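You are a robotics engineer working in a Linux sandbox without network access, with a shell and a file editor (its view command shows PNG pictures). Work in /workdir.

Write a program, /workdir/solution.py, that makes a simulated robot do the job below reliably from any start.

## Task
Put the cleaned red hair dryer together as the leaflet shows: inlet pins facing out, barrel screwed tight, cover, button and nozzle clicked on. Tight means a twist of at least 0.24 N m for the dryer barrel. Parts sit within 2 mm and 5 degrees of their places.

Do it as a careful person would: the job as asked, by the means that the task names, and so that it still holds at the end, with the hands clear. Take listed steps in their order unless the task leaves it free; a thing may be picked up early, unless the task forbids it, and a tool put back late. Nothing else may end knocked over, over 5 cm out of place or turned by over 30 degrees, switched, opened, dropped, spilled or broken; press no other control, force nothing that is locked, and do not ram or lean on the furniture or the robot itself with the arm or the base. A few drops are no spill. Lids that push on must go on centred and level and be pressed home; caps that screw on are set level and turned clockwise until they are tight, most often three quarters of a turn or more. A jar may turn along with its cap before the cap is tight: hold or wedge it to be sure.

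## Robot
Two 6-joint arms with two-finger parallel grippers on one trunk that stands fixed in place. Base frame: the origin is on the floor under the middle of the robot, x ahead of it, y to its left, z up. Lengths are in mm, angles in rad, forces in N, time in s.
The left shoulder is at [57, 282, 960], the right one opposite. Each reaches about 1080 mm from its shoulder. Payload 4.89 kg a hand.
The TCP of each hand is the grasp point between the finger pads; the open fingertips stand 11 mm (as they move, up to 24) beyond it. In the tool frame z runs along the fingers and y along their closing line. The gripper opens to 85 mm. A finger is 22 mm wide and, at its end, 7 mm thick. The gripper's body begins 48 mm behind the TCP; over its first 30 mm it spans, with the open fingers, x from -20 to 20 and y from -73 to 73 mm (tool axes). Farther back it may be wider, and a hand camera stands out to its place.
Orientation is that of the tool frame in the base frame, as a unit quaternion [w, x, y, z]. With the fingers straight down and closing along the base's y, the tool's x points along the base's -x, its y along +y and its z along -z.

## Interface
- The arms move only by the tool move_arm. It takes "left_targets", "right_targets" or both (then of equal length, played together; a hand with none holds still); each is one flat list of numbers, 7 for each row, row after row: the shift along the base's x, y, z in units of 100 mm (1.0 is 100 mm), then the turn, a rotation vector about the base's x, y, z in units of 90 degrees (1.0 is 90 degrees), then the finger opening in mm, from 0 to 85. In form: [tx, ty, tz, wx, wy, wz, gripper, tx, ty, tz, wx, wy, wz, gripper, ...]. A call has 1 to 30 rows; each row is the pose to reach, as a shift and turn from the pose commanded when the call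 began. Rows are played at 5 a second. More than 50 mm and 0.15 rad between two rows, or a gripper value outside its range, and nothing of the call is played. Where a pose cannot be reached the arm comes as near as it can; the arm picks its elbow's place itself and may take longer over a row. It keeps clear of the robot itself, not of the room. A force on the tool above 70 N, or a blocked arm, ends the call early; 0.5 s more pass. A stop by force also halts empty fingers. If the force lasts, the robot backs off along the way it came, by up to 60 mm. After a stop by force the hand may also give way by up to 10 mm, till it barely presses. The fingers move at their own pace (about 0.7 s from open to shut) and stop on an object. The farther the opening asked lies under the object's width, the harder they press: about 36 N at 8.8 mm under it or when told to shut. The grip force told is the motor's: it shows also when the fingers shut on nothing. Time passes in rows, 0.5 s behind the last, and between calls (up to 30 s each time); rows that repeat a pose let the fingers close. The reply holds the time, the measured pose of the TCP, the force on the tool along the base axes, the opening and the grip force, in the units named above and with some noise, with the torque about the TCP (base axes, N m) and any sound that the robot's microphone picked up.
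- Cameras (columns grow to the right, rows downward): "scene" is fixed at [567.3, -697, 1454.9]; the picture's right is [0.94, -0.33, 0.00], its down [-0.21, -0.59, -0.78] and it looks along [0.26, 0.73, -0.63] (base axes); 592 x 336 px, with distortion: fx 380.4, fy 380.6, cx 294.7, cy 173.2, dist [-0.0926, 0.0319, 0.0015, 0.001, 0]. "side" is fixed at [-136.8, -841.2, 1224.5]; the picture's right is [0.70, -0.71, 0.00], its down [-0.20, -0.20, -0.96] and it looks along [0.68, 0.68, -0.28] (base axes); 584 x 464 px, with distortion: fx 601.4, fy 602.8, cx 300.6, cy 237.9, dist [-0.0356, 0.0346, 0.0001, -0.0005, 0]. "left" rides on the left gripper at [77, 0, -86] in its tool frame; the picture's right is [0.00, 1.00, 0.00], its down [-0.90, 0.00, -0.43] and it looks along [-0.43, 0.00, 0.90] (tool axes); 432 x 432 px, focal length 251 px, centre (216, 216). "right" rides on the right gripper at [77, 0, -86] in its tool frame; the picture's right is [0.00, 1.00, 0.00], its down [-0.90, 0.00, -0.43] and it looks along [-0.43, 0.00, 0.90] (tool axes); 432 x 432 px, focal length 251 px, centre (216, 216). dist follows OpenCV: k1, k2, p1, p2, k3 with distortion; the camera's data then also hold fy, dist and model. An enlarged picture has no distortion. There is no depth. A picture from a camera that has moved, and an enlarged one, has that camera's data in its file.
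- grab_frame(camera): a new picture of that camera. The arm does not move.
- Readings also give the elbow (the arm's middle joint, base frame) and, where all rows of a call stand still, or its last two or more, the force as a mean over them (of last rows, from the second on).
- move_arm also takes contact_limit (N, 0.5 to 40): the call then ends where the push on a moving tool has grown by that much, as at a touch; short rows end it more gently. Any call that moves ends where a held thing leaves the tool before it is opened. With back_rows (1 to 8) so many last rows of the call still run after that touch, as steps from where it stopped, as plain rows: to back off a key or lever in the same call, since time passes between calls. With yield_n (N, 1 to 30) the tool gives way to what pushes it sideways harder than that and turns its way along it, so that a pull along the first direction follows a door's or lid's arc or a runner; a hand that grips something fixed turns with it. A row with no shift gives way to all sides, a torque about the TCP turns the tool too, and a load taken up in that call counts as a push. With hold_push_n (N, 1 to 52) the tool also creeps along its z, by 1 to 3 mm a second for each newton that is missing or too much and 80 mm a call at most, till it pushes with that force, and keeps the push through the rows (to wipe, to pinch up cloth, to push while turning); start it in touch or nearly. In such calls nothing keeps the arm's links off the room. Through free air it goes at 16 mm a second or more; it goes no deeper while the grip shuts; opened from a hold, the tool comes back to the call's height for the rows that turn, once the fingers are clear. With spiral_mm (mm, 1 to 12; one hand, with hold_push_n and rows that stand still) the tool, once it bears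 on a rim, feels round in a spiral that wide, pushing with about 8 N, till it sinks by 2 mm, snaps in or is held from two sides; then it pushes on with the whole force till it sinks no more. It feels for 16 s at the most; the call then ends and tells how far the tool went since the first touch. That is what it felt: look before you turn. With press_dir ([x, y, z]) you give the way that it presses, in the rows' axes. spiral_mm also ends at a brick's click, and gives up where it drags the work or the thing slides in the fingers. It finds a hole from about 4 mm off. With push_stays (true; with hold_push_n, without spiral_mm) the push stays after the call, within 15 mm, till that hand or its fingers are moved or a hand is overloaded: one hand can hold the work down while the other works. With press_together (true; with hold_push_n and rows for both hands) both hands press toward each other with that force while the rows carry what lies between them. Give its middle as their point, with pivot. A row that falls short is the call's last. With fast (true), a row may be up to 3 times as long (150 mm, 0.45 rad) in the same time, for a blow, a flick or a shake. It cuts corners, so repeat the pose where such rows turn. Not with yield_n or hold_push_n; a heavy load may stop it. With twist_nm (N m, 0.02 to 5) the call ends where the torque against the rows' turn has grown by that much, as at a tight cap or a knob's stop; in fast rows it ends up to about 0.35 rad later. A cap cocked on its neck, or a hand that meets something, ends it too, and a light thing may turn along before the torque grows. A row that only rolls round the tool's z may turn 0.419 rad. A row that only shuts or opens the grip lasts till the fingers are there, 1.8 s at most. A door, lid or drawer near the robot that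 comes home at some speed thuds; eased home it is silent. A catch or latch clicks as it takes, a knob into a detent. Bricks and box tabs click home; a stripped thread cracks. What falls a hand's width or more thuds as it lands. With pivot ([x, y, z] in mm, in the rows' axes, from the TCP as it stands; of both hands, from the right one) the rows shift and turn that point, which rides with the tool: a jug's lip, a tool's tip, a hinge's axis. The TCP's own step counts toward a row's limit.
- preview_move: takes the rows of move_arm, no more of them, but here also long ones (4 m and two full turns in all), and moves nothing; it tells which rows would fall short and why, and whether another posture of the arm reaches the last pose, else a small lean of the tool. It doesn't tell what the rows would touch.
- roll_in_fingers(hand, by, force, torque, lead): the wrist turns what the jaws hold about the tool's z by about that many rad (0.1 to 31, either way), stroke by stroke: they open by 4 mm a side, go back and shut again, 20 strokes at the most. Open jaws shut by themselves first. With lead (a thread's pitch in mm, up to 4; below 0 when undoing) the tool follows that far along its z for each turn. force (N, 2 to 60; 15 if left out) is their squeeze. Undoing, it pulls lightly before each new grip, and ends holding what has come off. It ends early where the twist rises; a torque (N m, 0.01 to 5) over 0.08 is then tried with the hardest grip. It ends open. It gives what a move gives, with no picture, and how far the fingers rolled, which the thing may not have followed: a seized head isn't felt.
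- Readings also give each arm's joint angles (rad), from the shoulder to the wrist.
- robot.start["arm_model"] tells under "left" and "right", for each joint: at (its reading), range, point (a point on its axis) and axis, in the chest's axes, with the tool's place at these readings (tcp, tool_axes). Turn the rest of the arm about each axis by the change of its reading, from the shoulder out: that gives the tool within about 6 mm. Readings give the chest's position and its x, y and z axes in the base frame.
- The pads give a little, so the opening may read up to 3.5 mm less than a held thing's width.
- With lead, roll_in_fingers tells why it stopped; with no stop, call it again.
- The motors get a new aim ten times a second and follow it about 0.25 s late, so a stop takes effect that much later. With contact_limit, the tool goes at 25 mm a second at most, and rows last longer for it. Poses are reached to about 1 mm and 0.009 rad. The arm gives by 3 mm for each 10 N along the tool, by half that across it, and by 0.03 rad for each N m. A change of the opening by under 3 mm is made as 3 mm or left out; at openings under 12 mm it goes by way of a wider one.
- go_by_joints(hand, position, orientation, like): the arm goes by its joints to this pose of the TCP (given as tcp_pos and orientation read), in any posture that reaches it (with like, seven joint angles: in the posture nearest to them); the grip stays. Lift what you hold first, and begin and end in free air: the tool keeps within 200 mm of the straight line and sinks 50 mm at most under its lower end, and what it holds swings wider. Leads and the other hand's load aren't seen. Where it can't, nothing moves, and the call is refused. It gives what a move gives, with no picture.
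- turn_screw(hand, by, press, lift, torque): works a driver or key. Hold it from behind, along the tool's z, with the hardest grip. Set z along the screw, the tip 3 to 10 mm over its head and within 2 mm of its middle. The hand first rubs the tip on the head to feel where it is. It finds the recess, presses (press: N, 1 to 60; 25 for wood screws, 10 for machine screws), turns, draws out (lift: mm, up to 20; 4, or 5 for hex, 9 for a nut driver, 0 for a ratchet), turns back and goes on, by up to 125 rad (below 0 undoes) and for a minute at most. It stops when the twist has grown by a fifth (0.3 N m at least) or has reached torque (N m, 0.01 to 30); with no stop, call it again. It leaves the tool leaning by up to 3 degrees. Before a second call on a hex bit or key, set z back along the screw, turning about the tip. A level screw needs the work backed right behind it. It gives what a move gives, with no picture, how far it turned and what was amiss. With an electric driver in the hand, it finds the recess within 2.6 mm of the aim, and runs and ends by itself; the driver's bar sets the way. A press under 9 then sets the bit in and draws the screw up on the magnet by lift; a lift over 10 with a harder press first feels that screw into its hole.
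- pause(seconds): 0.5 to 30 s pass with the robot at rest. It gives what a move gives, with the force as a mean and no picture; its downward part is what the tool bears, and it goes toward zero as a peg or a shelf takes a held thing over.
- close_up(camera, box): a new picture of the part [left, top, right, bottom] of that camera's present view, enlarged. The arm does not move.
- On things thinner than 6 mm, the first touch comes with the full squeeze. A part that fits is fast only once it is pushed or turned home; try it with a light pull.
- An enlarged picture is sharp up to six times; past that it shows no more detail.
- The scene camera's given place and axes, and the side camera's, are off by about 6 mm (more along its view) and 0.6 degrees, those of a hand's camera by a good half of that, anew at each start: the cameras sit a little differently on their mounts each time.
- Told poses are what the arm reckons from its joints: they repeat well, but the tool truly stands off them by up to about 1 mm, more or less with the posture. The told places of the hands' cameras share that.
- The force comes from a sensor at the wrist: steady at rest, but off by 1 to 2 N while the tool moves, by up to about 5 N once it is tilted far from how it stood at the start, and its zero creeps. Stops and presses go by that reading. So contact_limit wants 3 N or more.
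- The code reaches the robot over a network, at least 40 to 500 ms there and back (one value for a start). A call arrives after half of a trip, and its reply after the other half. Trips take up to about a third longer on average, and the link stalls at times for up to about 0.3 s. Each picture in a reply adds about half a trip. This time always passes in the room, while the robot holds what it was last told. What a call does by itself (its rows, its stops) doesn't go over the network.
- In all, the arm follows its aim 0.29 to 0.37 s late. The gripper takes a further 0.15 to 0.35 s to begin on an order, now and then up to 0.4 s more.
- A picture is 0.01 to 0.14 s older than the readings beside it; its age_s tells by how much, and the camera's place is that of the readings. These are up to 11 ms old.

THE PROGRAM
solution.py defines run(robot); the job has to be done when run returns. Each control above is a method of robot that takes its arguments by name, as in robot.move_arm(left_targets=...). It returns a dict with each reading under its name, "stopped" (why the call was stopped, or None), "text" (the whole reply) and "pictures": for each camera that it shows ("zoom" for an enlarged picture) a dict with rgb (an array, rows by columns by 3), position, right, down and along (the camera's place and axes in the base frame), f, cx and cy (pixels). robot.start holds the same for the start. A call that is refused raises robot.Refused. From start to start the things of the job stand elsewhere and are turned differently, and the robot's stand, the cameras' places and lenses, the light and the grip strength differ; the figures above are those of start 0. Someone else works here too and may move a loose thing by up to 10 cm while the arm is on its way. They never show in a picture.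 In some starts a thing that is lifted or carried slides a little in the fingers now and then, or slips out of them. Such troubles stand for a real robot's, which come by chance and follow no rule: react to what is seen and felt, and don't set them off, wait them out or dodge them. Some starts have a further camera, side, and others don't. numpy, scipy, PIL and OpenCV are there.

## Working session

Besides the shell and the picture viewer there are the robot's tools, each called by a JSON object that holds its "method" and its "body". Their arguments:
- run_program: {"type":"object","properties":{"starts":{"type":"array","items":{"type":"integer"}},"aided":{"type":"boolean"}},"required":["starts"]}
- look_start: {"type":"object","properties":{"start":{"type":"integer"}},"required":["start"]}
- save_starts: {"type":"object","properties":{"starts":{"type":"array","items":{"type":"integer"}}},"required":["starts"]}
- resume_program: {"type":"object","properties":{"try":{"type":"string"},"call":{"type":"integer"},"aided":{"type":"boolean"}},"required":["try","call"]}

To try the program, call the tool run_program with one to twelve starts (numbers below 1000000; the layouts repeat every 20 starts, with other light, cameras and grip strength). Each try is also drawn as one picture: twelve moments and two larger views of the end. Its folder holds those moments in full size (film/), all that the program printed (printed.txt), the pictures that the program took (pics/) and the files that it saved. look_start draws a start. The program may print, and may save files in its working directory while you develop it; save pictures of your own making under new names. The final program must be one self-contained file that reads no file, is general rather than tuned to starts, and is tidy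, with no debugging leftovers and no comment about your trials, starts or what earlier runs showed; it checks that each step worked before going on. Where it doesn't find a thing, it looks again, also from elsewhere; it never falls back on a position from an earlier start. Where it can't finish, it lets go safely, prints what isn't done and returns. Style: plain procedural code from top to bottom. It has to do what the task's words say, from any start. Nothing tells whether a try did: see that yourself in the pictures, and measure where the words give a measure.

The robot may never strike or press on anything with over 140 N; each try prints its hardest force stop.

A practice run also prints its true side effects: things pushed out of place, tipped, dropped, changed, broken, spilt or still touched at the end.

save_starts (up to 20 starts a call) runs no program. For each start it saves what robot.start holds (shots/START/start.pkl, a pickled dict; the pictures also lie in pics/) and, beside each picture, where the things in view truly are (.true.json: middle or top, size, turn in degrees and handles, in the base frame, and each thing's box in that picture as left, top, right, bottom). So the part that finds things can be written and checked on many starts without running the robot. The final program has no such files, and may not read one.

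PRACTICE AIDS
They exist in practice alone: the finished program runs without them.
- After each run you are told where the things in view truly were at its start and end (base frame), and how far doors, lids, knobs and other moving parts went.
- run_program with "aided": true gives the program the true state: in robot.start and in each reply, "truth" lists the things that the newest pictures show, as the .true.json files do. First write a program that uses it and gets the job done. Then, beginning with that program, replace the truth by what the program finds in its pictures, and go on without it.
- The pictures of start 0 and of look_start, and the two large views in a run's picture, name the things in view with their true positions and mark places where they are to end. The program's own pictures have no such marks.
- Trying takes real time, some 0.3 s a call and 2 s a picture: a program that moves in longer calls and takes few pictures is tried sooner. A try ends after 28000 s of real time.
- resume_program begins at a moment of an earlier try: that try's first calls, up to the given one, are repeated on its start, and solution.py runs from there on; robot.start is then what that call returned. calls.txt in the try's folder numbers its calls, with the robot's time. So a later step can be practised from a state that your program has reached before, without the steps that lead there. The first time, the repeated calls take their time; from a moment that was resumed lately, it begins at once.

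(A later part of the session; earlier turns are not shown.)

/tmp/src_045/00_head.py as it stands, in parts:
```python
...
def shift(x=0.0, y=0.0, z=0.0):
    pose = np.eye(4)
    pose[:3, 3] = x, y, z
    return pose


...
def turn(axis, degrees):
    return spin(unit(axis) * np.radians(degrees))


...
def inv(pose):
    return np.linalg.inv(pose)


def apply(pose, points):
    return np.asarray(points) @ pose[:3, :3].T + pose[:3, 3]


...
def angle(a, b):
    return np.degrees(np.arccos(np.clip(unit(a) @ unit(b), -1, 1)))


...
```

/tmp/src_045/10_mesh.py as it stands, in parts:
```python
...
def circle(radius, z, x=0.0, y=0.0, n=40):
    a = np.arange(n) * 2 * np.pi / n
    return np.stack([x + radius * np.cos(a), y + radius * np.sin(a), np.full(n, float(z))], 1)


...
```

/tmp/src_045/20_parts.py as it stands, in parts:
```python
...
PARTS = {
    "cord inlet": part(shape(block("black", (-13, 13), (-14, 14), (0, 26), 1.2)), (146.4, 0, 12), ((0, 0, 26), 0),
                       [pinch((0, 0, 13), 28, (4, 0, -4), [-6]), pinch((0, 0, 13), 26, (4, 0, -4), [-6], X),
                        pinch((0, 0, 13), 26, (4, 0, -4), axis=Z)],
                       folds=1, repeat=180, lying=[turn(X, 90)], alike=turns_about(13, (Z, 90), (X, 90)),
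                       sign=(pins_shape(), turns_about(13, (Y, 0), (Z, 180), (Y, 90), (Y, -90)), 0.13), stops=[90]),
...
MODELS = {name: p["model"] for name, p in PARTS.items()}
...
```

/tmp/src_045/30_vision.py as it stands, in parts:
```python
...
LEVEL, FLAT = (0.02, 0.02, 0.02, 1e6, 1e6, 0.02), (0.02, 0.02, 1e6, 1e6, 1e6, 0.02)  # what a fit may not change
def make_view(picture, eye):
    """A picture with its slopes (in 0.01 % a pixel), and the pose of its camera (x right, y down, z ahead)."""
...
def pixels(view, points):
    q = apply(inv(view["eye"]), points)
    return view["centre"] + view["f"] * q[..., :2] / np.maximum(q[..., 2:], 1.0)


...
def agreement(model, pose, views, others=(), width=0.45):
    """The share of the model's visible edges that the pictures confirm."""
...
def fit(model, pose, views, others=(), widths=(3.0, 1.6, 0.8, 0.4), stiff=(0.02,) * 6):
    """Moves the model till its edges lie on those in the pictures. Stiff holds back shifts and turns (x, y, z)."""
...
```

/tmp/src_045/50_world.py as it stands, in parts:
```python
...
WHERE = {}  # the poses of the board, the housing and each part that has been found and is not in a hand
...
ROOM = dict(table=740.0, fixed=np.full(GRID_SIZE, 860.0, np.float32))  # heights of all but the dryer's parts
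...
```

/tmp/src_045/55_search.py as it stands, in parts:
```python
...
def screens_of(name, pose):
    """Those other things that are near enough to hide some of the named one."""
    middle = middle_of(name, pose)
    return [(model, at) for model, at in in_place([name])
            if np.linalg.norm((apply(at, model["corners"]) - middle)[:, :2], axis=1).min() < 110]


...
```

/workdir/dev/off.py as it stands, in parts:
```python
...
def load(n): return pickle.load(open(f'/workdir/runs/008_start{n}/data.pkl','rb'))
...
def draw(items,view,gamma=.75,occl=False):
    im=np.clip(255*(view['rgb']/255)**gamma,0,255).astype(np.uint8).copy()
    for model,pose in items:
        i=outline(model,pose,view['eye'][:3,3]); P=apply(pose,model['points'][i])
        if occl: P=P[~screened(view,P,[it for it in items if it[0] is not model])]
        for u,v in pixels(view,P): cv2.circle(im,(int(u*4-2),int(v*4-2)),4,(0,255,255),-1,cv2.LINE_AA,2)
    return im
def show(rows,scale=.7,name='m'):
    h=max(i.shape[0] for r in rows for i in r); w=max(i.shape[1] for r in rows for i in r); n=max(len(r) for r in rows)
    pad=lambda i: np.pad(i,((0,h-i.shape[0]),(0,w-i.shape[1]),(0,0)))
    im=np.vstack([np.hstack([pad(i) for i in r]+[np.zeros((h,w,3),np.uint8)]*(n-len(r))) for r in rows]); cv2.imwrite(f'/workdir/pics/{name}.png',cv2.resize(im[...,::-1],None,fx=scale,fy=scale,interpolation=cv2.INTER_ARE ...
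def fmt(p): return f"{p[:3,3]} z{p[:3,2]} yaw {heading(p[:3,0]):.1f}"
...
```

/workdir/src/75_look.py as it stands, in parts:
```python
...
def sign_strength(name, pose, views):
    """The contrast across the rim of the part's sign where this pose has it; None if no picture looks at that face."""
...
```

View /workdir/pics/m.png

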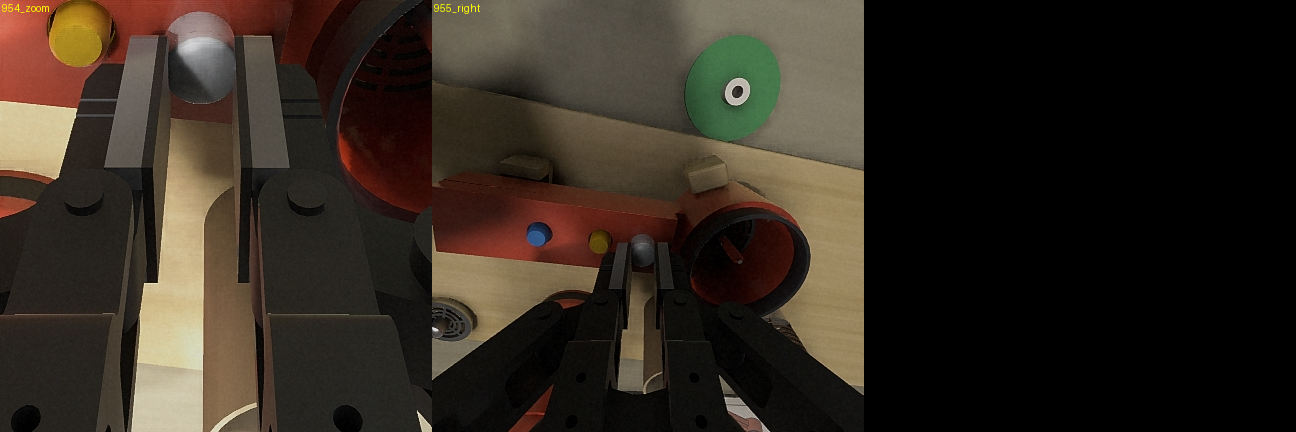

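```bash
cd /workdir && sed -n 60,175p src/70_plan.py; sed -n 60,112p src/40_arm.py; sed -n 1,108p src/20_parts.py
```

```text
    return best


def seat_poses(name):
    """The part's equal poses in its seat, centred on the part that takes it."""
    base, seat = PARTS[name]["base"], WHERE["housing"] @ PARTS[name]["seat"]
    if base in PARTS and base in ASSEMBLED:
        seat[:2, 3] = (WHERE[base] @ inv(PARTS[base]["seat"]) @ PARTS[name]["seat"])[:2, 3]
    return [seat @ turn(Z, yaw) for yaw in np.arange(0, 360, 360 / (PARTS[name]["folds"] or 24))]


def nearest_seat(name, pose):
    return min(seat_poses(name), key=lambda seat: np.linalg.norm(rotvec_between(seat, pose)))


def rise_over_seat(name):
    """How far the part has to be over its seat to be clear of what is already assembled."""
    seat = seat_poses(name)[0]
    points = skin_of(name, seat)[::4]
    heights = relief(loose_parts())[2]
    under = np.concatenate([seat[:3, 3] + share * (points - seat[:3, 3]) for share in (1, 0.5, 0.1)])
    return max(0.0, float(heights[cells(under)].max() - points[:, 2].min()))


def guided_height(name):
    """The height over its seat below which the part is guided from the sides."""
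    return max(PARTS[name]["snug"] + 1.5, rise_over_seat(name) - 2)


def in_seat(name):
    """Whether the part stands straight in its seat, or only needs pushing down."""
    off = inv(nearest_seat(name, WHERE[name])) @ WHERE[name]
    return (np.hypot(off[0, 3], off[1, 3]) < 3 and off[2, 3] < guided_height(name) + 1 and angle(off[:3, 2], Z) < 8
            and angle(off[:3, 0], X) < 12)


def choose_seat(hand, name, held, width, rise, maps):
    """Of the part's equal seats, the one that the hand gets it into best: (cost, turn about its axis), or None."""
    options = []
    for k, seat in enumerate(seat_poses(name)):
        tool = shift(z=PARTS[name]["drop"]) @ seat @ inv(held)
        costs = [strain(hand, shift(z=up) @ tool) for up in (0, rise + 20)]
        if None not in costs:
            side_on = abs(tool[:3, 0] @ WHERE["housing"][:3, 0]) * (PARTS[name]["folds"] == 0)
            options.append((max(costs) + 0.3 * side_on, k, tool))
    return next(((cost, k) for cost, k, tool in sorted(options, key=lambda o: o[0])
                 if clearance(hand, tool, width + 10, maps) >= 4), None)


def plan_fitting(name, without=()):
    """The best hand, grasp and opening to take the part in and put it straight into its seat; None if none will do."""
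    maps, loose_maps = relief([name, *without]), relief([name, *without, *ASSEMBLED])
    rise, seating, best = rise_over_seat(name), {}, None
    for grasp, hand in product([g for g in grasps(name) if g["fitting"]], HANDS):
        tool = WHERE[name] @ grasp["pose"]
        effort = strain(hand, tool)
        if effort is None or angle(tool[:3, 2], -Z) > 60:
            continue
        key = hand, (grasp["pose"][2, 3] if PARTS[name]["folds"] == 0 else id(grasp))
        if key not in seating:
            seating[key] = choose_seat(hand, name, inv(grasp["pose"]), grasp["width"], rise, loose_maps)
        if seating[key] is None or (best and grasp["cost"] + effort + seating[key][0] > best["cost"]):
            continue
        opening, room = best_opening(hand, tool, grasp["width"], maps)
        cost = grasp["cost"] + effort + seating[key][0] + doubt(tool) + 7 / max(room, 1e-3) - 1
        if room and cost < (best["cost"] if best else np.inf):
            best = dict(cost=cost, name=name, hand=hand, grasp=grasp, approach=grasp["pose"], opening=opening,
                        rest=None)
    return best


def free_spots(hand, without):
    """Level, free places within easy reach of this hand and of the left one, which reaches all seats; best first."""
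    points, heights = grid_points()[::2, ::2], height_map(without)[::2, ::2]
    floor = ground(points)
    uneven = cv2.morphologyEx(floor.astype(np.float32), cv2.MORPH_GRADIENT, np.ones((3, 3))) > 1
    level, free = (cv2.distanceTransform(mask.astype(np.uint8), cv2.DIST_L2, 3) * 2 * CELL
                   for mask in (~uneven, np.abs(heights - floor) < 1))
    merit = np.minimum(free, 100) - np.linalg.norm((points - WHERE["housing"][:3, 3])[..., :2], axis=2) / 12
    merit -= 2 * np.maximum(0, board_distance(points)[..., 0])
    for arm in (hand, "left"):
        reach = np.linalg.norm((points - shoulder(arm))[..., :2], axis=2)
        merit -= 2 * np.maximum(0, reach - 850) + np.maximum(0, 620 - reach)
    for place in [*FALLEN.values(), *(tool[:3, 3] for tool in FAILED)]:
        merit -= np.maximum(0, 120 - np.linalg.norm((points - place)[..., :2], axis=2))
    merit[(level < 42) | (free < 45)] = -np.inf
    spots = []
    while len(spots) < 5 and merit.max() > -np.inf:
        at = np.unravel_index(merit.argmax(), merit.shape)
        spots.append(points[at] + floor[at] * Z)
        merit[np.linalg.norm(points - points[at], axis=2) < 60] = -np.inf
    return spots


def choose_spot(hand, name, held, width, rest, spots, maps, spare):
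    """A pose in which the hand can stand the part down as it should rest, with some height to spare; or None."""
    resting = shift(*-apply(rest, MODELS[name]["corners"].mean(0))) @ rest
    for spot in spots:
        poses = [settled(MODELS[name], shift(*spot) @ turn(Z, yaw) @ resting) for yaw in range(0, 360, 20)]
        options = [(strain(hand, pose @ inv(held)), k) for k, pose in enumerate(poses)]
        for _, k in sorted((effort + 0.5 * poses[k][0, 2], k) for effort, k in options if effort is not None):
            tool = shift(z=1 - spare) @ poses[k] @ inv(held)
            away = [tool, tool @ shift(z=-40), shift(z=50) @ tool]
            if (clearance(hand, tool, width, maps, (name, held))
                    and all(clearance(hand, pose, width + 14, maps) >= 7 for pose in away)):
                return poses[k]
    return None


def rests_from(name, grasp):
    """The ways the part may be stood down from this grasp, each with a cost: upright, nearer to that, or as it lies."""
    up = WHERE[name][2, :3]
    tilt, options = angle(up, Z), [(0, np.eye(4))]
    for stop, sign in product(PARTS[name]["stops"], (1, -1)):
        rest = turn(grasp["pose"][:3, 1], sign * stop)
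        if stop < tilt - 40 and angle(rest[:3, 2], Z) > 10:

def tip_length(opening):
    """How far the fingertips stand beyond the TCP."""
    return float(np.interp(opening, (14, 28, 42, 55, 70, 85), (24.6, 24.0, 22.6, 20.3, 16.6, 11.6)))


def gripper_boxes(opening):
    """The hand as boxes in the tool's frame: rows of low and high corners, with the two pads first."""
    half, tip = opening / 2, tip_length(opening)
    finger = [((-11, half, tip - 38), (11, half + 6.7, tip)), ((-8, half + 6.7, tip - 44), (8, half + 14, tip - 6)),
              ((-14, half + 2, tip - 58), (14, half + 35, tip - 43))]
    for share in (0.17, 0.5, 0.83):
        y, z = half + 8 + share * (5 - half), tip - 45 - share * (tip + 37)
        finger.append(((-20, y - 10, z - 11), (20, y + 10, z + 11)))
        y, z = half + 28 + share * (38 - half), tip - 52 - share * (22 + tip + 0.25 * opening)
        finger.append(((-14, y - 12, z - 11), (14, y + 9, z + 11)))
    right = np.array(finger, float)
    left = np.sort(right * (1, -1, 1), axis=1)
    body = [((-20, -43, -100), (20, 43, -49)), ((-38, -38, -200), (38, 38, -100)), ((62, -16, -122), (103, 16, -83)),
            ((38, -6, -132), (62, 6, -105)), ((-58, -20, -128), (-28, 20, -84))]
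    return np.concatenate([right[:1], left[:1], right[1:], left[1:], body])


@lru_cache(None)
def gripper_cloud(opening):
    """Points on the hand's outside, and the height each should keep over things."""
    points, height = [], []
    for k, (low, high) in enumerate(gripper_boxes(opening)):
        steps = np.ceil((high - low) / (4 if k < 2 else 9)).astype(int) + 1
        grid = np.stack(np.meshgrid(*[np.linspace(a, b, n) for a, b, n in zip(low, high, steps)]), -1).reshape(-1, 3)
        grid = grid[np.any(np.isclose(grid, low) | np.isclose(grid, high), axis=1)]
        if k < 2:  # the pads' tips are chamfered
            grid[:, 0] *= np.where(grid[:, 2] > high[2] - 1, 0.75, 1)
        points.append(grid)
        height.append(np.clip((tip_length(opening) - grid[:, 2]) / 8, 0.8, 8))
    return np.concatenate(points), np.concatenate(height)


@lru_cache(None)
def gripper_shape(opening):
    """What the hand hides from its own camera."""
    solids = [block("black", *zip(low - 0.8, high + 0.8)) for low, high in gripper_boxes(opening)[:-4]]
    return shape(*solids, spacing=20)


def open_pads_shape():
    """The two finger pads at the widest opening, each a rubber face on a backing."""
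    face = np.array([(10.93, -25.93), (-10.93, -25.93), (-10.93, 8.31), (-8.02, 11.5), (8.02, 11.5), (10.93, 8.31)])

    def slab(y0, y1):
        return loft("black", [[(k * x, y, k * z) for x, z in face] for y, k in ((y0, 0), (y0, 1), (y1, 1), (y1, 0))])

    return shape(slab(42.78, 44.31), slab(44.31, 49.44), slab(-44.31, -42.78), slab(-49.44, -44.31), spacing=1.5)

# ---------------------------------------------------------------- the dryer's parts, each upright on its own origin

BOARD_HALF, BOARD_MIDDLE, BOARD_THICKNESS = np.array([350.0, 115.0]), np.array([50.0, 55.0]), 12.0
LEAFLET_LEAN = 30.0


def housing_shape():
    walls = [block("red", (33, 164), ys, (10, 30)) for ys in ((-18, -15.5), (15.5, 18))]
    ribs = [block("black", xs, (-14.5, 14.5), (12, 29.4)) for xs in ((65.3, 66.3), (93.6, 98), (125.6, 132.2))]
    posts = [block("red", (160.6, 163.6), ys, (12, 30)) for ys in ((-14.5, -9.2), (9.2, 14.5))]
    return shape(tube("red", 31.6, 37, 0, 48), tube("black", 31.6, 33.6, 48, 58),
                 lathe("red", [(3, 2), (3, 44), (1.1, 47), (0, 47)], n=16), lathe("grey", [(32, 3), (0, 3)]),
                 block("red", (36, 164), (-15.5, 15.5), (9.5, 12)), *walls, *ribs, *posts)


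def board_shape():
    """The board's outline and the blocks of the nest on it, in the frame of the housing that they hold."""
    rim = np.array([(*(BOARD_MIDDLE + BOARD_HALF * corner), 0) for corner in ((-1, -1), (1, -1), (1, 1), (-1, 1))])
    round_body = [moved(turn(Z, a), block("tan", (38, 52), (-12, 12), (0, 26))) for a in (60, 180, 300)]
    by_handle = [block("tan", (121, 145), ys, (0, 26)) for ys in ((-25, -19), (19, 25))]
    foot = mark(rim - BOARD_THICKNESS * Z, np.array([-Y, X, Y, -X]))
    return shape(mark(rim), foot, *round_body, *by_handle)


def leaflet_shape():
    """The lowest row of the leaflet's pictures, as it leans back toward its x."""
    frames = [mark(np.array([(0, y, 8), (0, y + 80.6, 8), (0, y + 80.6, 95), (0, y, 95)]), -X)
              for y in np.arange(-201.5, 200, 161.2)]
    paper = block("paper", (0, 1), (-210, 210), (0, 95))
    return shape(*[moved(turn(Y, LEAFLET_LEAN), solid) for solid in [paper, *frames]], spacing=5)


def switch_shape(colour):
    return shape(block(colour, (-12, 12), (-14, 14), (0, 26), 1.2),
                 lathe(colour, [(5.5, 26), (5.5, 35), (4.2, 37), (0, 37)], n=24))


def pins_shape():
    return shape(*[moved(shift(13, y, 13) @ turn(Y, 90), mark(circle(1.85, 0, n=8))) for y in (-4.4, 4.4)])


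def button_shape():
    return shape(lathe("white", [(0, 8), (3.6, 8), (3.6, 0), (7, 0), (7, 10.8), (5.8, 12), (0, 12)], n=24),
                 mark(circle(6.9, 11, n=24)))


def cover_shape():
    def section(x, outer, inner):
        half = [(outer[0], 0), outer, (-outer[0], outer[1]), (-outer[0], 0)]
        return [(x, y, z) for y, z in half + [(-inner[0], 0), (-inner[0], inner[1]), inner, (inner[0], 0)]]

    walls, end = ((18, 11), (15.5, 9)), ((16.7, 10), (16.7, 10))
    channel = loft("red", [section(-62, *end), section(-62, *walls), section(62, *walls), section(62, *end)])
    holes = [mark(circle(6.4, z, x, 0, 24), normal) for x in (-22, 10) for z, normal in ((11, Z), (9, -Z))]
    return shape(channel, block("red", (-61.9, -59), (-15.5, 15.5), (0, 9)), *holes,
                 tube("white", 0, 2.75, 11, 18.5, -45.7, 0, 16))


def guard_shape():
    rings = [tube("grey", r - 1, r + 1, 1.5, 1.6) for r in (11.9, 16.4, 20.9, 25.4, 29.3)]
    return shape(tube("grey", 3.5, 7.5, 0, 10.8, n=24), *rings)


def fan_shape():
    blade = block("white", (7, 28), (-8, 8), (-0.4, 0.4))
    blades = [moved(turn(Z, k * 360 / 7) @ shift(z=5.2) @ turn(X, 37.5), blade) for k in range(7)]
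    return shape(tube("white", 3.5, 7.5, 0, 20.5, n=24), *blades)


def motor_shape():
    return shape(lathe("black", [(0, 0), (31, 0), (31, 5.5), (33.4, 5.5), (33.4, 7.6), (0, 7.6)]),
                 lathe("grey", [(14.1, 7.6), (14.1, 34), (12, 36.8), (0, 36.8)]),
                 mark(circle(10.4, 36.8)), *[mark(circle(r, 7.6)) for r in (26.4, 22.1, 18.1)])


def coil_shape():
    fins = [moved(turn(Z, a), block("tan", (-18.7, 18.7), (-0.7, 0.7), (33.5, 66))) for a in (0, 60, 120)]
    return shape(tube("grey", 0, 19, 0, 33.5), tube("tan", 17, 18.6, 37, 59.5), *fins)


def barrel_shape():
    foot = [(34, 0), (37.1, 0)]
    outside = [(37.1, 15.4), (27.1, 40), (27.1, 90.3), (24.9, 90.3), (24.9, 100.3), (24, 102.3)]
    bands = [mark(circle(37.2, z), unit(circle(1, 0))) for z in (3.8, 11.3)]
    return shape(lathe("red", foot + outside + [(23.2, 102.3), (23.2, 40), (34, 12)] + foot), *bands)


def grille_shape():
    profile = [(0, 0), (22.5, 0), (22.5, 6), (24.7, 6), (24.7, 7.6), (7, 7.6), (7, 17), (5.6, 19), (2.8, 19.9), (0, 20)]
    return shape(lathe("grey", profile), *[mark(circle(r, 7.6)) for r in (19.6, 16.2, 13.9, 11.7)])


def nozzle_shape():
    unit_ring = circle(1, 0)
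    oval = np.sign(unit_ring) * np.abs(unit_ring) ** 0.4
    outer, inner = oval * (33, 6.6, 0) + 66 * Z, oval * (31.4, 5, 0) + 66 * Z
    mouth = [circle(25.2, 0), circle(28.2, 0)]
    return shape(loft("black", mouth + [circle(28.2, 27.5), outer, inner, circle(25.2, 27.5)] + mouth))


def pinch(anchor, width, depths, fitting=(), axis=Y):
    """A place to hold a part: the fingers close along the axis, with their tips some depth beyond the anchor.

    The fitting depths are those at which, held from above, it can be put into its seat.
    """
    return dict(anchor=np.array(anchor, float), width=width, depths=depths, fitting=fitting, axis=axis)
```

```bash
cd /workdir && cat dev/off.py; cat dev/ed.py; sed -n 1,142p src/30_vision.py; grep -n "def rated" -A14 src/55_search.py; grep -n "def plausibility" -A25 src/55_search.py; grep -n "def screens_of" -A10 src/*.py
```

```text
# offline helpers
import pickle,glob,time,sys
import os
for f in sorted(glob.glob(os.environ.get('SRC','/workdir/src')+'/*.py')): exec(open(f).read())
np.set_printoptions(precision=2,suppress=True,linewidth=170)
EYES=pickle.load(open('/workdir/dev/eyes.pkl','rb'))
def cook(r,n=None):
    if 'eye' in r:
        v=make_view(dict(rgb=r['rgb'],f=r['f'],cx=r['centre'][0],cy=r['centre'][1]),r['eye']); v['screens']=[(gripper_shape(round(r['width'])),r['tool'])]
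    else:
        v=make_view(dict(rgb=r['rgb'],f=r['f'],cx=r['centre'][0],cy=r['centre'][1]),r['tool']@EYES[n,r['hand']][0]); v['screens']=[(gripper_shape(round(r['width'])),r['tool'])]
    v['tool'],v['width']=r['tool'],r['width']; v['tint']=r.get('tint',TINT[r['hand']] if 'TINT' in globals() else 0)
    return v
def load(n): return pickle.load(open(f'/workdir/runs/008_start{n}/data.pkl','rb'))
STARTS=[3,5,6,7,11,12,14,15,18,19]
def draw(items,view,gamma=.75,occl=False):
    im=np.clip(255*(view['rgb']/255)**gamma,0,255).astype(np.uint8).copy()
    for model,pose in items:
        i=outline(model,pose,view['eye'][:3,3]); P=apply(pose,model['points'][i])
        if occl: P=P[~screened(view,P,[it for it in items if it[0] is not model])]
        for u,v in pixels(view,P): cv2.circle(im,(int(u*4-2),int(v*4-2)),4,(0,255,255),-1,cv2.LINE_AA,2)
    return im
def show(rows,scale=.7,name='m'):
    h=max(i.shape[0] for r in rows for i in r); w=max(i.shape[1] for r in rows for i in r); n=max(len(r) for r in rows)
    pad=lambda i: np.pad(i,((0,h-i.shape[0]),(0,w-i.shape[1]),(0,0)))
    im=np.vstack([np.hstack([pad(i) for i in r]+[np.zeros((h,w,3),np.uint8)]*(n-len(r))) for r in rows]); cv2.imwrite(f'/workdir/pics/{name}.png',cv2.resize(im[...,::-1],None,fx=scale,fy=scale,interpolation=cv2.INTER_AREA))
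def fmt(p): return f"{p[:3,3]} z{p[:3,2]} yaw {heading(p[:3,0]):.1f}"
def ck(run,call):
    import gzip
    for k,v in pickle.load(gzip.open(f'/workdir/runs/{run}/ck{call}.pkl.gz','rb')).items():
        globals()[k].clear(); (globals()[k].extend if isinstance(v,list) else globals()[k].update)(v)
def why(hand,start,goal,opening,maps,load=None):
    high=over_loose_parts(maps); lowest=min(start[2,3],goal[2,3])
    for height in [lowest] + [h for h in ROOM["table"] + np.arange(90, 400, 20) if h > lowest]:
        up, over = raised(hand, start, height), raised(hand, goal, height)
        def code(p,m,h):
            a=posture(hand,p)
            if a is None: return 'X'
            if np.any(a["joints"][:, 2] - 62 < m["arm"][cells(a["joints"])]): return 'A'
            return str(min(9,clearance(hand,p,opening,m,load,h)))
        print(round(height),''.join(code(p,maps,0) for p in sweep(hand,start,up,12)),'|',''.join(code(p,high,16) for p in [up]+sweep(hand,up,over)),'|',''.join(code(p,maps,0) for p in sweep(hand,over,goal,12)))
def rec(run):
    files=sorted(glob.glob(f'/workdir/runs/{run}/pics/*_zoom.png'),key=lambda f:int(f.split('/')[-1].split('_')[0]))
    R=pickle.load(open(f'/workdir/runs/{run}/record.pkl','rb'))
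    return {r['call']:dict(r,file=f) for r,f in zip(R[::-1],files[::-1])}
def view_of(run,r): return cook(dict(r,rgb=cv2.imread(r['file'])[...,::-1].copy()))
def state(r):
    WHERE.clear(); WHERE.update(r['WHERE']); HELD.clear(); HELD.update(r['HELD']); ASSEMBLED[:]=r['ASSEMBLED']; ROOM['table']=r['table']
def survey_views(run,R,calls):
    out=[]
    for k in range(0,24,4):
        q=[view_of(run,R[c]) for c in calls[k:k+4]]; first=q[0]
        rgb=np.vstack([np.hstack([v['rgb'] for v in row]) for row in (q[:2],q[2:])])
        view=make_view(dict(rgb=rgb,f=first['f'],cx=first['centre'][0],cy=first['centre'][1]),first['eye'])
        seam=slice(len(rgb)//2-3,len(rgb)//2+3); view['gx'][:,seam]=view['gy'][seam]=0
        if 'TINT' in globals(): view['tint']=TINT[R[calls[k]]['hand']]=np.median(hues_and_lightness(rgb)[0],(0,1))
        out.append(dict(view,screens=first['screens']))
    return out
def first_survey(run):
    R=rec(run); c0=min(int(f.split('ck')[-1].split('.')[0]) for f in glob.glob(f'/workdir/runs/{run}/ck*'))
    ck(run,c0); views=survey_views(run,R,[c for c in sorted(R) if c<=c0][-24:])
    housing=in_place(['board','sheet',*PARTS])
    for view in views: view["eye"] = WHERE["board"] @ inv(fit(MODELS['board'], WHERE["board"], [view], housing, (3, 2, 1), FLAT)) @ view["eye"]
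    return views
def sub(f,a,b):
    s=open(f).read(); assert s.count(a)==1,(f,a,s.count(a))
    open(f,'w').write(s.replace(a,b))

# ---------------------------------------------------------------- measuring a shape's pose in pictures

LEVEL, FLAT = (0.02, 0.02, 0.02, 1e6, 1e6, 0.02), (0.02, 0.02, 1e6, 1e6, 1e6, 0.02)  # what a fit may not change


def make_view(picture, eye):
    """A picture with its slopes (in 0.01 % a pixel), and the pose of its camera (x right, y down, z ahead)."""
    rgb = np.asarray(picture["rgb"], np.uint8)
    smooth = cv2.GaussianBlur(np.log(rgb + np.float32(12)), (0, 0), 1.0)
    gx, gy = (cv2.Sobel(smooth, cv2.CV_32F, dx, 1 - dx, scale=1250).round().astype(np.int16) for dx in (1, 0))
    return dict(eye=eye, f=picture["f"], centre=np.array([picture["cx"], picture["cy"]]), rgb=rgb, gx=gx, gy=gy,
                grain=max(40.0, float(np.median(np.linalg.norm(gx[::2, ::2], axis=2)))), screens=[])


def hues_and_lightness(rgb):
    """For every second pixel, the logarithms of red, green and blue over green, and of its brightness."""
    logs = np.log(cv2.GaussianBlur(np.float32(rgb), (0, 0), 1.0)[::2, ::2] + 8)
    return logs - logs[..., 1:2], logs.mean(2)


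def seen_in(frame, view):
    """The same view, with its poses given in another frame."""
    back = inv(frame)
    return dict(view, eye=back @ view["eye"], screens=[(model, back @ pose) for model, pose in view["screens"]])


def pixels(view, points):
    q = apply(inv(view["eye"]), points)
    return view["centre"] + view["f"] * q[..., :2] / np.maximum(q[..., 2:], 1.0)


def in_picture(view, uv, border=3):
    return np.all((uv > border) & (uv < np.array(view["rgb"].shape[1::-1]) - border), axis=-1)


def sample(image, uv):
    """The image's values at an array (rows, columns, 2) of pixel positions."""
    return cv2.remap(image, (uv - 0.5).astype(np.float32), None, cv2.INTER_LINEAR, borderMode=cv2.BORDER_CONSTANT)


def hidden(model, eye, points, slack=1.0):
    """Which points lie behind the model as seen from the eye; all in the model's frame."""
    faces = model["faces"][np.sum(model["face_normals"] * (eye - model["faces"][:, 0]), 1) > 0] - eye
    rays = points - eye
    reach = np.linalg.norm(rays, axis=1)
    rays = rays / reach[:, None]
    sides = np.cross(faces, np.roll(faces, -1, 1))
    ray, face = np.nonzero((rays @ sides[:, 0].T < 0) & (rays @ sides[:, 1].T < 0) & (rays @ sides[:, 2].T < 0))
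    normal = sides[face].sum(1)
    depth = np.sum(normal * faces[face, 0], 1) / np.sum(normal * rays[ray], 1)
    result = np.zeros(len(points), bool)
    result[ray[(depth > 0) & (depth < reach[ray] - slack)]] = True
    return result


def screened(view, points, others=()):
    """Which points are out of the picture, or behind the gripper or other (model, pose) pairs."""
    eye = view["eye"][:3, 3]
    result = ~in_picture(view, pixels(view, points))
    for model, pose in list(view["screens"]) + list(others):
        back = inv(pose)
        result |= hidden(model, apply(back, eye), apply(back, points))
    return result


def outline(model, pose, eye):
    """Indices of the edge samples that show from the eye: creases that face it, and silhouettes."""
    eye = apply(inv(pose), eye)
    facing = np.einsum("ijk,ik->ij", model["normals"], eye - model["points"]) > 0
    i = np.nonzero((facing[:, 0] != facing[:, 1]) | (model["sharp"] & facing[:, 0]))[0]
    lifted = model["points"][i] + 0.25 * unit(model["normals"][i].sum(1))
    return i[~hidden(model, eye, lifted, 0.3)]


def edge_matches(model, pose, view, span, others=()):
    """Looks across each visible model edge, span mm to either side, for edges in the picture.

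    Gives the points, the directions of search, the points' weights, and offsets and strengths of what was found.
    """
    eye = view["eye"][:3, 3]
    i = outline(model, pose, eye)
    i = i[~screened(view, apply(pose, model["points"][i]), others)]
    if len(i) < 5:
        return None
    points, tangents = apply(pose, model["points"][i]), model["tangents"][i] @ pose[:3, :3].T
    across = np.cross(unit(points - eye), tangents)
    weight = model["length"][i] * np.linalg.norm(across, axis=1)
    across = unit(across)
    step = 0.8 * np.linalg.norm(points.mean(0) - eye) / view["f"]
    offsets = np.arange(-int(span / step) - 2, int(span / step) + 3) * step
    uv = pixels(view, points)
    along = unit(pixels(view, points + 0.1 * tangents) - uv)[:, None, :, None]
    scan = uv[:, None] + offsets[None, :, None] * (pixels(view, points + 0.1 * across) - uv)[:, None] * 10
    gx, gy = sample(view["gx"], scan), sample(view["gy"], scan)
    strength = np.linalg.norm(gy * along[:, :, 0] - gx * along[:, :, 1], axis=2)
    askew = np.linalg.norm(gx * along[:, :, 0] + gy * along[:, :, 1], axis=2)
    before, here, after = strength[:, :-2], strength[:, 1:-1], strength[:, 2:]
    peak = (here > before) & (here >= after)
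    found = offsets[1:-1] + step * peak * 0.5 * (after - before) / np.maximum(2 * here - before - after, 1e-9)
    clean = peak * np.maximum(0, here - 1.5 * askew[:, 1:-1] - view["grain"])
    return points, across, weight, found, clean / (clean + 3 * view["grain"])


def pull(match, drift, width):
    """For each point, the offset of the picture's edge that it most likely belongs to, and how sure that is."""
    _, _, weight, found, strength = match
    likely = strength * np.exp(-0.5 * ((found - drift[:, None]) / width) ** 2)
    keen = likely ** 3
    return np.sum(keen * found, 1) / (keen.sum(1) + 1e-12) - drift, weight * likely.max(1)


def agreement(model, pose, views, others=(), width=0.45):
    """The share of the model's visible edges that the pictures confirm."""
    confirmed, total = 0.0, 30.0
    for view in views:
        match = edge_matches(model, pose, view, 3 * width, others)
        if match:
            confirmed += pull(match, np.zeros(len(match[0])), width)[1].sum()
            total += match[2].sum()
    return confirmed / total


def fit(model, pose, views, others=(), widths=(3.0, 1.6, 0.8, 0.4), stiff=(0.02,) * 6):
    """Moves the model till its edges lie on those in the pictures. Stiff holds back shifts and turns (x, y, z)."""
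    for width in widths:
        matches = [m for m in (edge_matches(model, pose, v, 3 * width, others) for v in views) if m]
        if not matches:
            break
        pivot = apply(pose, model["corners"].mean(0))
        levers = [np.hstack([m[1], np.cross(m[0] - pivot, m[1]) / 30]) for m in matches]
        change = np.zeros(6)
        for _ in range(5):
            left, right = np.diag(stiff) * 1.0, -np.multiply(stiff, change)
            for match, lever in zip(matches, levers):
                offset, trust = pull(match, lever @ change, width)
                left += lever.T @ (lever * trust[:, None])
                right += lever.T @ (offset * trust)
            change += np.linalg.solve(left, right)
        pose = shift(*change[:3]) @ about(pivot, spin(change[3:] / 30)) @ pose
    return pose

219:def rated(name, pose, views, width=0.9):
220-    """A score from 0 to 1 for a pose: do edges and colours go with the pictures, and could the thing lie like that?"""
221-    others = screens_of(name, pose)
222-    score = agreement(MODELS[name], pose, views, others, width) * colour_match(name, pose, views, others) ** 0.5
223-    if name in PARTS:
224-        score *= plausibility(name, pose, others, 2 + 6.5 * width)
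225-    return score * (1 if pose[2, 2] > 0.8 else 0.9 if pose[2, 2] > -0.7 else 0.7) ** (width / 0.9) ** 2
226-
227-
228-def rough_matches(name, views, around, reach, avoid, perched):
229-    """For each tile and each way up, the poses that go best with the pictures, as (score, way up, pose)."""
230-    layers = [evidence(view, in_place([name, *ASSEMBLED * perched])) for view in views]
231-    steps = np.arange(TILE_STEP - TILE, TILE, 2 * TILE_STEP) / 2
232-    offsets = np.array([(x, y, 0) for x in steps for y in steps])
233-    table = np.full(GRID_SIZE, ROOM["table"])
208:def plausibility(name, pose, others, slack):
209-    """From 0 to 1: does the part stand free of the others, and rest on the ground or on them within slack mm?"""
210-    points, above = skin_of(name, pose)[::10], middle_of(name, pose) + 2000 * Z
211-    covered = [hidden(other, apply(inv(at), above), apply(inv(at), points)).mean() for other, at in others]
212-    gap = off_ground(MODELS[name], pose)
213-    if gap > 0 and others:
214-        near = cKDTree(np.concatenate([apply(at, other["skin"][::3]) for other, at in others]))
215-        gap = min(gap, near.query(points)[0].min())
216-    return (1 - max(covered, default=0)) / (1 + (gap / slack) ** 4)
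217-
218-
219-def rated(name, pose, views, width=0.9):
220-    """A score from 0 to 1 for a pose: do edges and colours go with the pictures, and could the thing lie like that?"""
221-    others = screens_of(name, pose)
222-    score = agreement(MODELS[name], pose, views, others, width) * colour_match(name, pose, views, others) ** 0.5
223-    if name in PARTS:
224-        score *= plausibility(name, pose, others, 2 + 6.5 * width)
225-    return score * (1 if pose[2, 2] > 0.8 else 0.9 if pose[2, 2] > -0.7 else 0.7) ** (width / 0.9) ** 2
226-
227-
228-def rough_matches(name, views, around, reach, avoid, perched):
229-    """For each tile and each way up, the poses that go best with the pictures, as (score, way up, pose)."""
230-    layers = [evidence(view, in_place([name, *ASSEMBLED * perched])) for view in views]
231-    steps = np.arange(TILE_STEP - TILE, TILE, 2 * TILE_STEP) / 2
232-    offsets = np.array([(x, y, 0) for x in steps for y in steps])
233-    table = np.full(GRID_SIZE, ROOM["table"])
src/55_search.py:201:def screens_of(name, pose):
src/55_search.py-202-    """Those other things that are near enough to hide some of the named one."""
src/55_search.py-203-    middle = middle_of(name, pose)
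src/55_search.py-204-    return [(model, at) for model, at in in_place([name])
src/55_search.py-205-            if np.linalg.norm((apply(at, model["corners"]) - middle)[:, :2], axis=1).min() < 110]
src/55_search.py-206-
src/55_search.py-207-
src/55_search.py-208-def plausibility(name, pose, others, slack):
src/55_search.py-209-    """From 0 to 1: does the part stand free of the others, and rest on the ground or on them within slack mm?"""
src/55_search.py-210-    points, above = skin_of(name, pose)[::10], middle_of(name, pose) + 2000 * Z
src/55_search.py-211-    covered = [hidden(other, apply(inv(at), above), apply(inv(at), points)).mean() for other, at in others]
```

```bash
cd /workdir && sed -n 128,194p src/20_parts.py; cat > /tmp/a.py <<'P'
exec(open('/workdir/dev/off.py').read())
import re,json
# headings at which the button was fitted
hs=[]
for run in sorted(glob.glob('/workdir/runs/0[34]*_start*')):
    try: R=pickle.load(open(run+'/record.pkl','rb'))
    except Exception: continue
    r=[x for x in R if any(h[0]=='cool button' for h in x['HELD'].values())]
    if r:
        x=r[-1]; hs.append((round(angle(x['tool'][:3,0],x['WHERE']['housing'][:3,0])),x['hand'][0],round(float(x['HELD'][x['hand']][1][2,3]),1)))
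print(len(hs),sorted(hs))
# in-seat sign readings
vals=[]
for f in sorted(glob.glob('/workdir/runs/0[234]*_start*/log.txt')):
    L=open(f).read().split('\n')
    for a,b in zip(L,L[1:]):
        if 'touch' in a and 'sign' in b: vals.append(float(b.split()[-1]))
print(len(vals),sorted(vals))
P
python3 /tmp/a.py
```

```text
                drop=drop)


def turns_about(height, *turns):
    return [about(height * Z, turn(axis, degrees)) for axis, degrees in turns]


def switch(colour, x):
    return part(switch_shape(colour), (x, 0, 12), ((0, 0, 26), 15),
                [pinch((0, 0, 13), 28, (4, 0, -4), [-6]), pinch((0, 0, 13), 24, (4, 0, -4), axis=X)],
                folds=2, repeat=180, lying=[turn(Y, 90), turn(X, 90)], stops=[90],
                alike=[about(13 * Z, align(Z, up) @ turn(Z, yaw)) for up in (X, -X, Y, -Y, Z, -Z) for yaw in (0, 90)])


def disc_part(model, seat, hub, rim, overturned, **more):
    """A flat round part with a hub; hub and rim are (height, width), overturned is its tilt with the hub down."""
    pinches = [pinch((0, 0, hub[0]), hub[1], (4.5, 3, 1.5), (4.5, 3)), pinch((0, 0, rim[0]), rim[1], (5, 3, 1.5))]
    return part(model, (0, 0, seat), ((0, 0, model["corners"][:, 2].max()), 10.5 * (seat < 50)), pinches,
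                lying=[turn(Y, overturned), turn(Y, 180)], stops=(40, 55, 66), **more)


PARTS = {
    "cord inlet": part(shape(block("black", (-13, 13), (-14, 14), (0, 26), 1.2)), (146.4, 0, 12), ((0, 0, 26), 0),
                       [pinch((0, 0, 13), 28, (4, 0, -4), [-6]), pinch((0, 0, 13), 26, (4, 0, -4), [-6], X),
                        pinch((0, 0, 13), 26, (4, 0, -4), axis=Z)],
                       folds=1, repeat=180, lying=[turn(X, 90)], alike=turns_about(13, (Z, 90), (X, 90)),
                       sign=(pins_shape(), turns_about(13, (Y, 0), (Z, 180), (Y, 90), (Y, -90)), 0.13), stops=[90]),
    "fan switch": switch("blue", 111.8),
    "heat switch": switch("yellow", 80),
    "handle cover": part(cover_shape(), (102, 0, 30), ((32, 0, 11.7), 0),
                         [pinch((x, 0, 7), 36, (4.5, 3, 1.5, 0, -2), (4.5, 3, 1.5) * (abs(x) < 30))
                          for x in (0, -20, 20, -48, 48)],
                         folds=1, repeat=360, lying=[turn(X, 90), turn(X, -90), turn(Y, -176)],
                         alike=turns_about(5.5, (Z, 180), (X, 180), (Y, 180)),
                         stops=(30, 45, 60), joint="click", snug=2.4),
    "cool button": part(button_shape(), (56.5, 0, 41.9), ((0, 0, 12), 0),
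                        [pinch((0, 0, 7.5), 14, (4.5, 3, 2), (4.5, 2.5)), pinch((0, 0, 4.5), 14, (2, 1)),
                         pinch((0, 0, 6), 12, [3], axis=Z)], "handle cover",
                        alike=turns_about(6, *[(axis, 90) for axis in circle(1, 0, n=12)]),
                        sign=(shape(mark(circle(3.6, 0, n=24), -Z)), turns_about(6, (Y, 0), (Y, 180)), 0.07),
                        lying=[turn(Y, 90)], stops=(20, 120), joint="click", snug=1.5),
    "lint filter": disc_part(shape(tube("green", 7.5, 30.3, 0, 4.4), tube("white", 3.5, 7.5, 0, 14.4, n=24)), 4.4,
                             (11, 15), (2.2, 60.6), 156, joint="push", snug=34, drop=7),
    "hair guard": disc_part(guard_shape(), 19, (8, 15), (1, 60.6), 158,
                            alike=[shift(*step) for step in np.vstack([circle(2.2, 0, n=8), 2 * Z, -2 * Z])]
                            + turns_about(1.55, (X, 180))),
    "fan wheel": disc_part(fan_shape(), 30, (17, 15), (5, 56), 153, repeat=360 / 7),
    "dryer motor": part(motor_shape(), (0, 0, 52.5), ((0, 0, 36.2), 0),
                        [pinch((0, 0, 27), 28.2, (12, 8, 4), (12, 8)), pinch((0, 0, 5), 66.8, (8, 4))],
                        lying=[turn(Y, 125), turn(Y, 180)], stops=(25, 40, 125)),
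    "heater coil": part(coil_shape(), (0, 0, 60), ((0, 0, 66), 0), [pinch((0, 0, 28), 38, (8, 4), [4])], "dryer motor",
                        repeat=60, lying=[turn(Y, 90)], stops=[90]),
    "heat sleeve": part(shape(tube("tan", 20.2, 21.8, 0, 70)), (0, 0, 60), ((0, 0, 70), 36),
                        [pinch((0, 0, 50), 43.6, (10, 6), [6])], "heater coil", lying=[turn(Y, 90)]),
    "dryer barrel": part(barrel_shape(), (0, 0, 48), ((0, 0, 102), 42),
                         [pinch((0, 0, 72), 54, (14, 8), [8]), pinch((0, 0, 58), 54, [14])],
                         lying=[turn(Y, 98), turn(Y, 90), turn(Y, 180)], stops=[98], joint="screw", snug=6.4, drop=6.4),
    "front grille": disc_part(grille_shape(), 144, (14, 14), (5, 49.4), 148, base="dryer barrel"),
    "dryer nozzle": part(nozzle_shape(), (0, 0, 138), ((0, 0, 66), 8),
                         [pinch((0, 0, 20), 56.4, (8, 4), (8, 4), turn(Z, a)[:3, 1]) for a in (0, 20, -20, 40, -40)]
                         + [pinch((0, 0, 14), 56.4, (8, 4), axis=X), pinch((0, 0, 58), 66, (14, 8), axis=X)],
                         "dryer barrel", folds=2, repeat=180, lying=[turn(X, 90), turn(X, 120), turn(Y, 95)],
                         stops=(20, 90), joint="click", snug=10),
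}
MODELS = {name: p["model"] for name, p in PARTS.items()}
MODELS.update(housing=housing_shape(), board=board_shape(), leaflet=leaflet_shape(),
              sheet=shape(moved(turn(Y, LEAFLET_LEAN), block("paper", (0, 3), (-212, 212), (-6, 297))), spacing=20))
61 [(40, 'r', 25.5), (75, 'r', 26.8), (80, 'r', 26.6), (80, 'r', 26.7), (80, 'r', 26.9), (80, 'r', 26.9), (80, 'r', 27.0), (80, 'r', 27.0), (80, 'r', 27.1), (80, 'r', 27.1), (80, 'r', 27.2), (80, 'r', 27.2), (80, 'r', 27.2), (80, 'r', 27.3), (80, 'r', 27.5), (80, 'r', 27.6), (80, 'r', 27.7), (80, 'r', 27.7), (85, 'r', 27.0), (85, 'r', 27.1), (85, 'r', 27.1), (85, 'r', 27.3), (85, 'r', 27.3), (85, 'r', 27.4), (85, 'r', 27.9), (90, 'l', 26.5), (90, 'l', 26.6), (90, 'l', 26.8), (90, 'l', 26.8), (90, 'l', 26.9), (90, 'l', 27.2), (90, 'l', 27.3), (90, 'l', 27.6), (90, 'l', 27.7), (90, 'l', 28.0), (90, 'r', 25.0), (90, 'r', 26.4), (90, 'r', 26.7), (90, 'r', 26.7), (90, 'r', 26.7), (90, 'r', 26.9), (90, 'r', 26.9), (90, 'r', 27.0), (90, 'r', 27.1), (90, 'r', 27.2), (90, 'r', 27.2), (90, 'r', 27.3), (90, 'r', 27.7), (91, 'r', 27.1), (95, 'l', 26.0), (95, 'l', 26.5), (95, 'l', 26.7), (95, 'l', 27.1), (95, 'l', 27.5), (95, 'l', 27.9), (95, 'l', 28.6), (100, 'l', 26.4), (100, 'l', 27.2), (100, 'l', 27.5), (100, 'l', 27.8), (129, 'l', 31.6)]
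92 [0.195, 0.207, 0.224, 0.287, 0.294, 0.314, 0.319, 0.319, 0.324, 0.325, 0.329, 0.33, 0.336, 0.37, 0.397, 0.398, 0.4, 0.416, 0.418, 0.437, 0.446, 0.448, 0.454, 0.454, 0.457, 0.459, 0.468, 0.469, 0.47, 0.474, 0.476, 0.484, 0.484, 0.485, 0.487, 0.49, 0.492, 0.493, 0.493, 0.495, 0.502, 0.507, 0.52, 0.522, 0.527, 0.528, 0.529, 0.53, 0.533, 0.534, 0.536, 0.538, 0.539, 0.541, 0.542, 0.544, 0.547, 0.548, 0.548, 0.55, 0.553, 0.559, 0.56, 0.564, 0.564, 0.566, 0.57, 0.575, 0.576, 0.577, 0.578, 0.578, 0.583, 0.584, 0.589, 0.59, 0.591, 0.595, 0.595, 0.595, 0.599, 0.601, 0.612, 0.616, 0.621, 0.637, 0.642, 0.667, 0.827, 0.833, 0.855, 0.921]
```

```bash
cd /workdir && cat > /tmp/b.py <<'P'
exec(open('/workdir/dev/off.py').read())
import json
P='/workdir/runs/046_start368/pics/'
def V(n):
    j=json.load(open(P+f'{n}_zoom.json')); e=np.eye(4); e[:3,:3]=np.array([j['right'],j['down'],j['along']]).T; e[:3,3]=j['position']
    return make_view(dict(rgb=cv2.imread(P+f'{n}_zoom.png')[...,::-1].copy(),f=j['f'],cx=j['cx'],cy=j['cy']),e)
name='cord inlet'; rows=[]
ROOM['fixed'][:]=740
for n in ('100','833','848'):
    v=V(n); H0=shift(790,175,752)@turn(Z,-90)
    c=[fit(MODELS['housing'],shift(x,y,0)@H0,[v],(),(3,2,1,0.5),FLAT[:5]+(1e3,)) for x in (-3,0,3) for y in (-3,0,3)]
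    H=max(c,key=lambda p:agreement(MODELS['housing'],p,[v])); WHERE.clear(); WHERE['housing']=H
    print(n,fmt(H),agreement(MODELS['housing'],H,[v]))
    ims=[]
    for d in ((0,0,0),(0,0,1),(0,0,-1),(1,0,0),(-1,0,0),(0,1,0),(0,-1,0)):
        p0=shift(*d)@H@PARTS[name]['seat']; WHERE[name]=p0
        p=fit(MODELS[name],p0,[v],screens_of(name,p0),(1.2,0.7,0.4),(0.5,0.5,30,1e6,1e6,3))
        print('  ',d,fmt(inv(H)@p),round(agreement(MODELS[name],p,[v],screens_of(name,p)),2),sign_strength(name,p,[v]),sign_strength(name,p0,[v]))
        if d==(0,0,0): ims=[draw([],v),draw([(MODELS[name],p),(MODELS['housing'],H)],v,occl=True)]; 
        if d==(0,0,0):
            for u,w in pixels(v,apply(p,PARTS[name]['sign'][0]['points'])): cv2.circle(ims[1],(int(u),int(w)),1,(255,0,255),-1)
    rows.append(ims)
show([[r[0] for r in rows],[r[1] for r in rows]],1.0)
P
python3 /tmp/b.py
```

```text
100 [788.27 174.29 752.  ] z[0. 0. 1.] yaw -90.0 0.41480035234179696
   (0, 0, 0) [145.98  -0.01  12.06] z[0. 0. 1.] yaw -0.1 0.52 0.3474432900547981 0.3140193000435829
   (0, 0, 1) [147.63  -0.64  13.01] z[0. 0. 1.] yaw -0.5 0.5 0.29676464200019836 0.17691659182310104
   (0, 0, -1) [144.53   0.58  11.11] z[0. 0. 1.] yaw 0.2 0.49 0.3004053235054016 0.6210298910737038
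   (1, 0, 0) [145.96  -0.    12.04] z[0. 0. 1.] yaw 0.0 0.52 0.3473740890622139 0.3164481818675995
   (-1, 0, 0) [145.98  -0.01  12.06] z[0. 0. 1.] yaw -0.0 0.52 0.34874091297388077 0.28898823261260986
   (0, 1, 0) [145.95  -0.02  12.04] z[0. 0. 1.] yaw -0.0 0.53 0.3454139158129692 0.24206344038248062
   (0, -1, 0) [146.02  -0.05  12.09] z[0. 0. 1.] yaw -0.0 0.52 0.3471391424536705 0.3558507189154625
833 [788.52 174.16 752.  ] z[-0.  0.  1.] yaw -90.1 0.4577674581277988
   (0, 0, 0) [145.4  -0.4  12.1] z[-0.  0.  1.] yaw -0.1 0.41 0.14298459142446518 0.22765058279037476
   (0, 0, 1) [147.14  -0.79  13.1 ] z[-0.  0.  1.] yaw -0.3 0.39 0.3306361958384514 0.13197458535432816
   (0, 0, -1) [144.46   0.    11.1 ] z[-0.  0.  1.] yaw 0.1 0.43 0.1780267283320427 0.35330620408058167
   (1, 0, 0) [145.31  -0.37  12.04] z[0. 0. 1.] yaw -0.0 0.41 0.15701445937156677 0.18970396369695663
   (-1, 0, 0) [145.35  -0.39  12.07] z[0. 0. 1.] yaw 0.0 0.41 0.14771907031536102 0.22932272404432297
   (0, 1, 0) [145.38  -0.37  12.06] z[0. 0. 1.] yaw 0.0 0.4 0.13547444343566895 0.10890030115842819
   (0, -1, 0) [145.45  -0.41  12.12] z[-0.  0.  1.] yaw -0.1 0.4 0.13681328296661377 0.2734367102384567
848 [787.96 173.49 752.  ] z[0. 0. 1.] yaw -90.0 0.4467014502685757
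   (0, 0, 0) [145.99  -0.39  12.06] z[0. 0. 1.] yaw -0.0 0.52 0.3553216904401779 0.2657163590192795
   (0, 0, 1) [147.74  -1.04  13.  ] z[0. 0. 1.] yaw -0.4 0.52 0.3465702757239342 0.16598428040742874
   (0, 0, -1) [144.53   0.24  11.1 ] z[0. 0. 1.] yaw 0.1 0.51 0.2965925708413124 0.4891217276453972
   (1, 0, 0) [145.97  -0.39  12.05] z[0. 0. 1.] yaw -0.1 0.52 0.3527195155620575 0.21778854727745056
   (-1, 0, 0) [146.    -0.4   12.07] z[0. 0. 1.] yaw -0.1 0.52 0.35324931144714355 0.25821221619844437
   (0, 1, 0) [145.95  -0.38  12.04] z[0. 0. 1.] yaw -0.1 0.52 0.35272216796875 0.23420023918151855
   (0, -1, 0) [146.03  -0.41  12.08] z[0. 0. 1.] yaw -0.1 0.52 0.3509683981537819 0.2834053859114647
```

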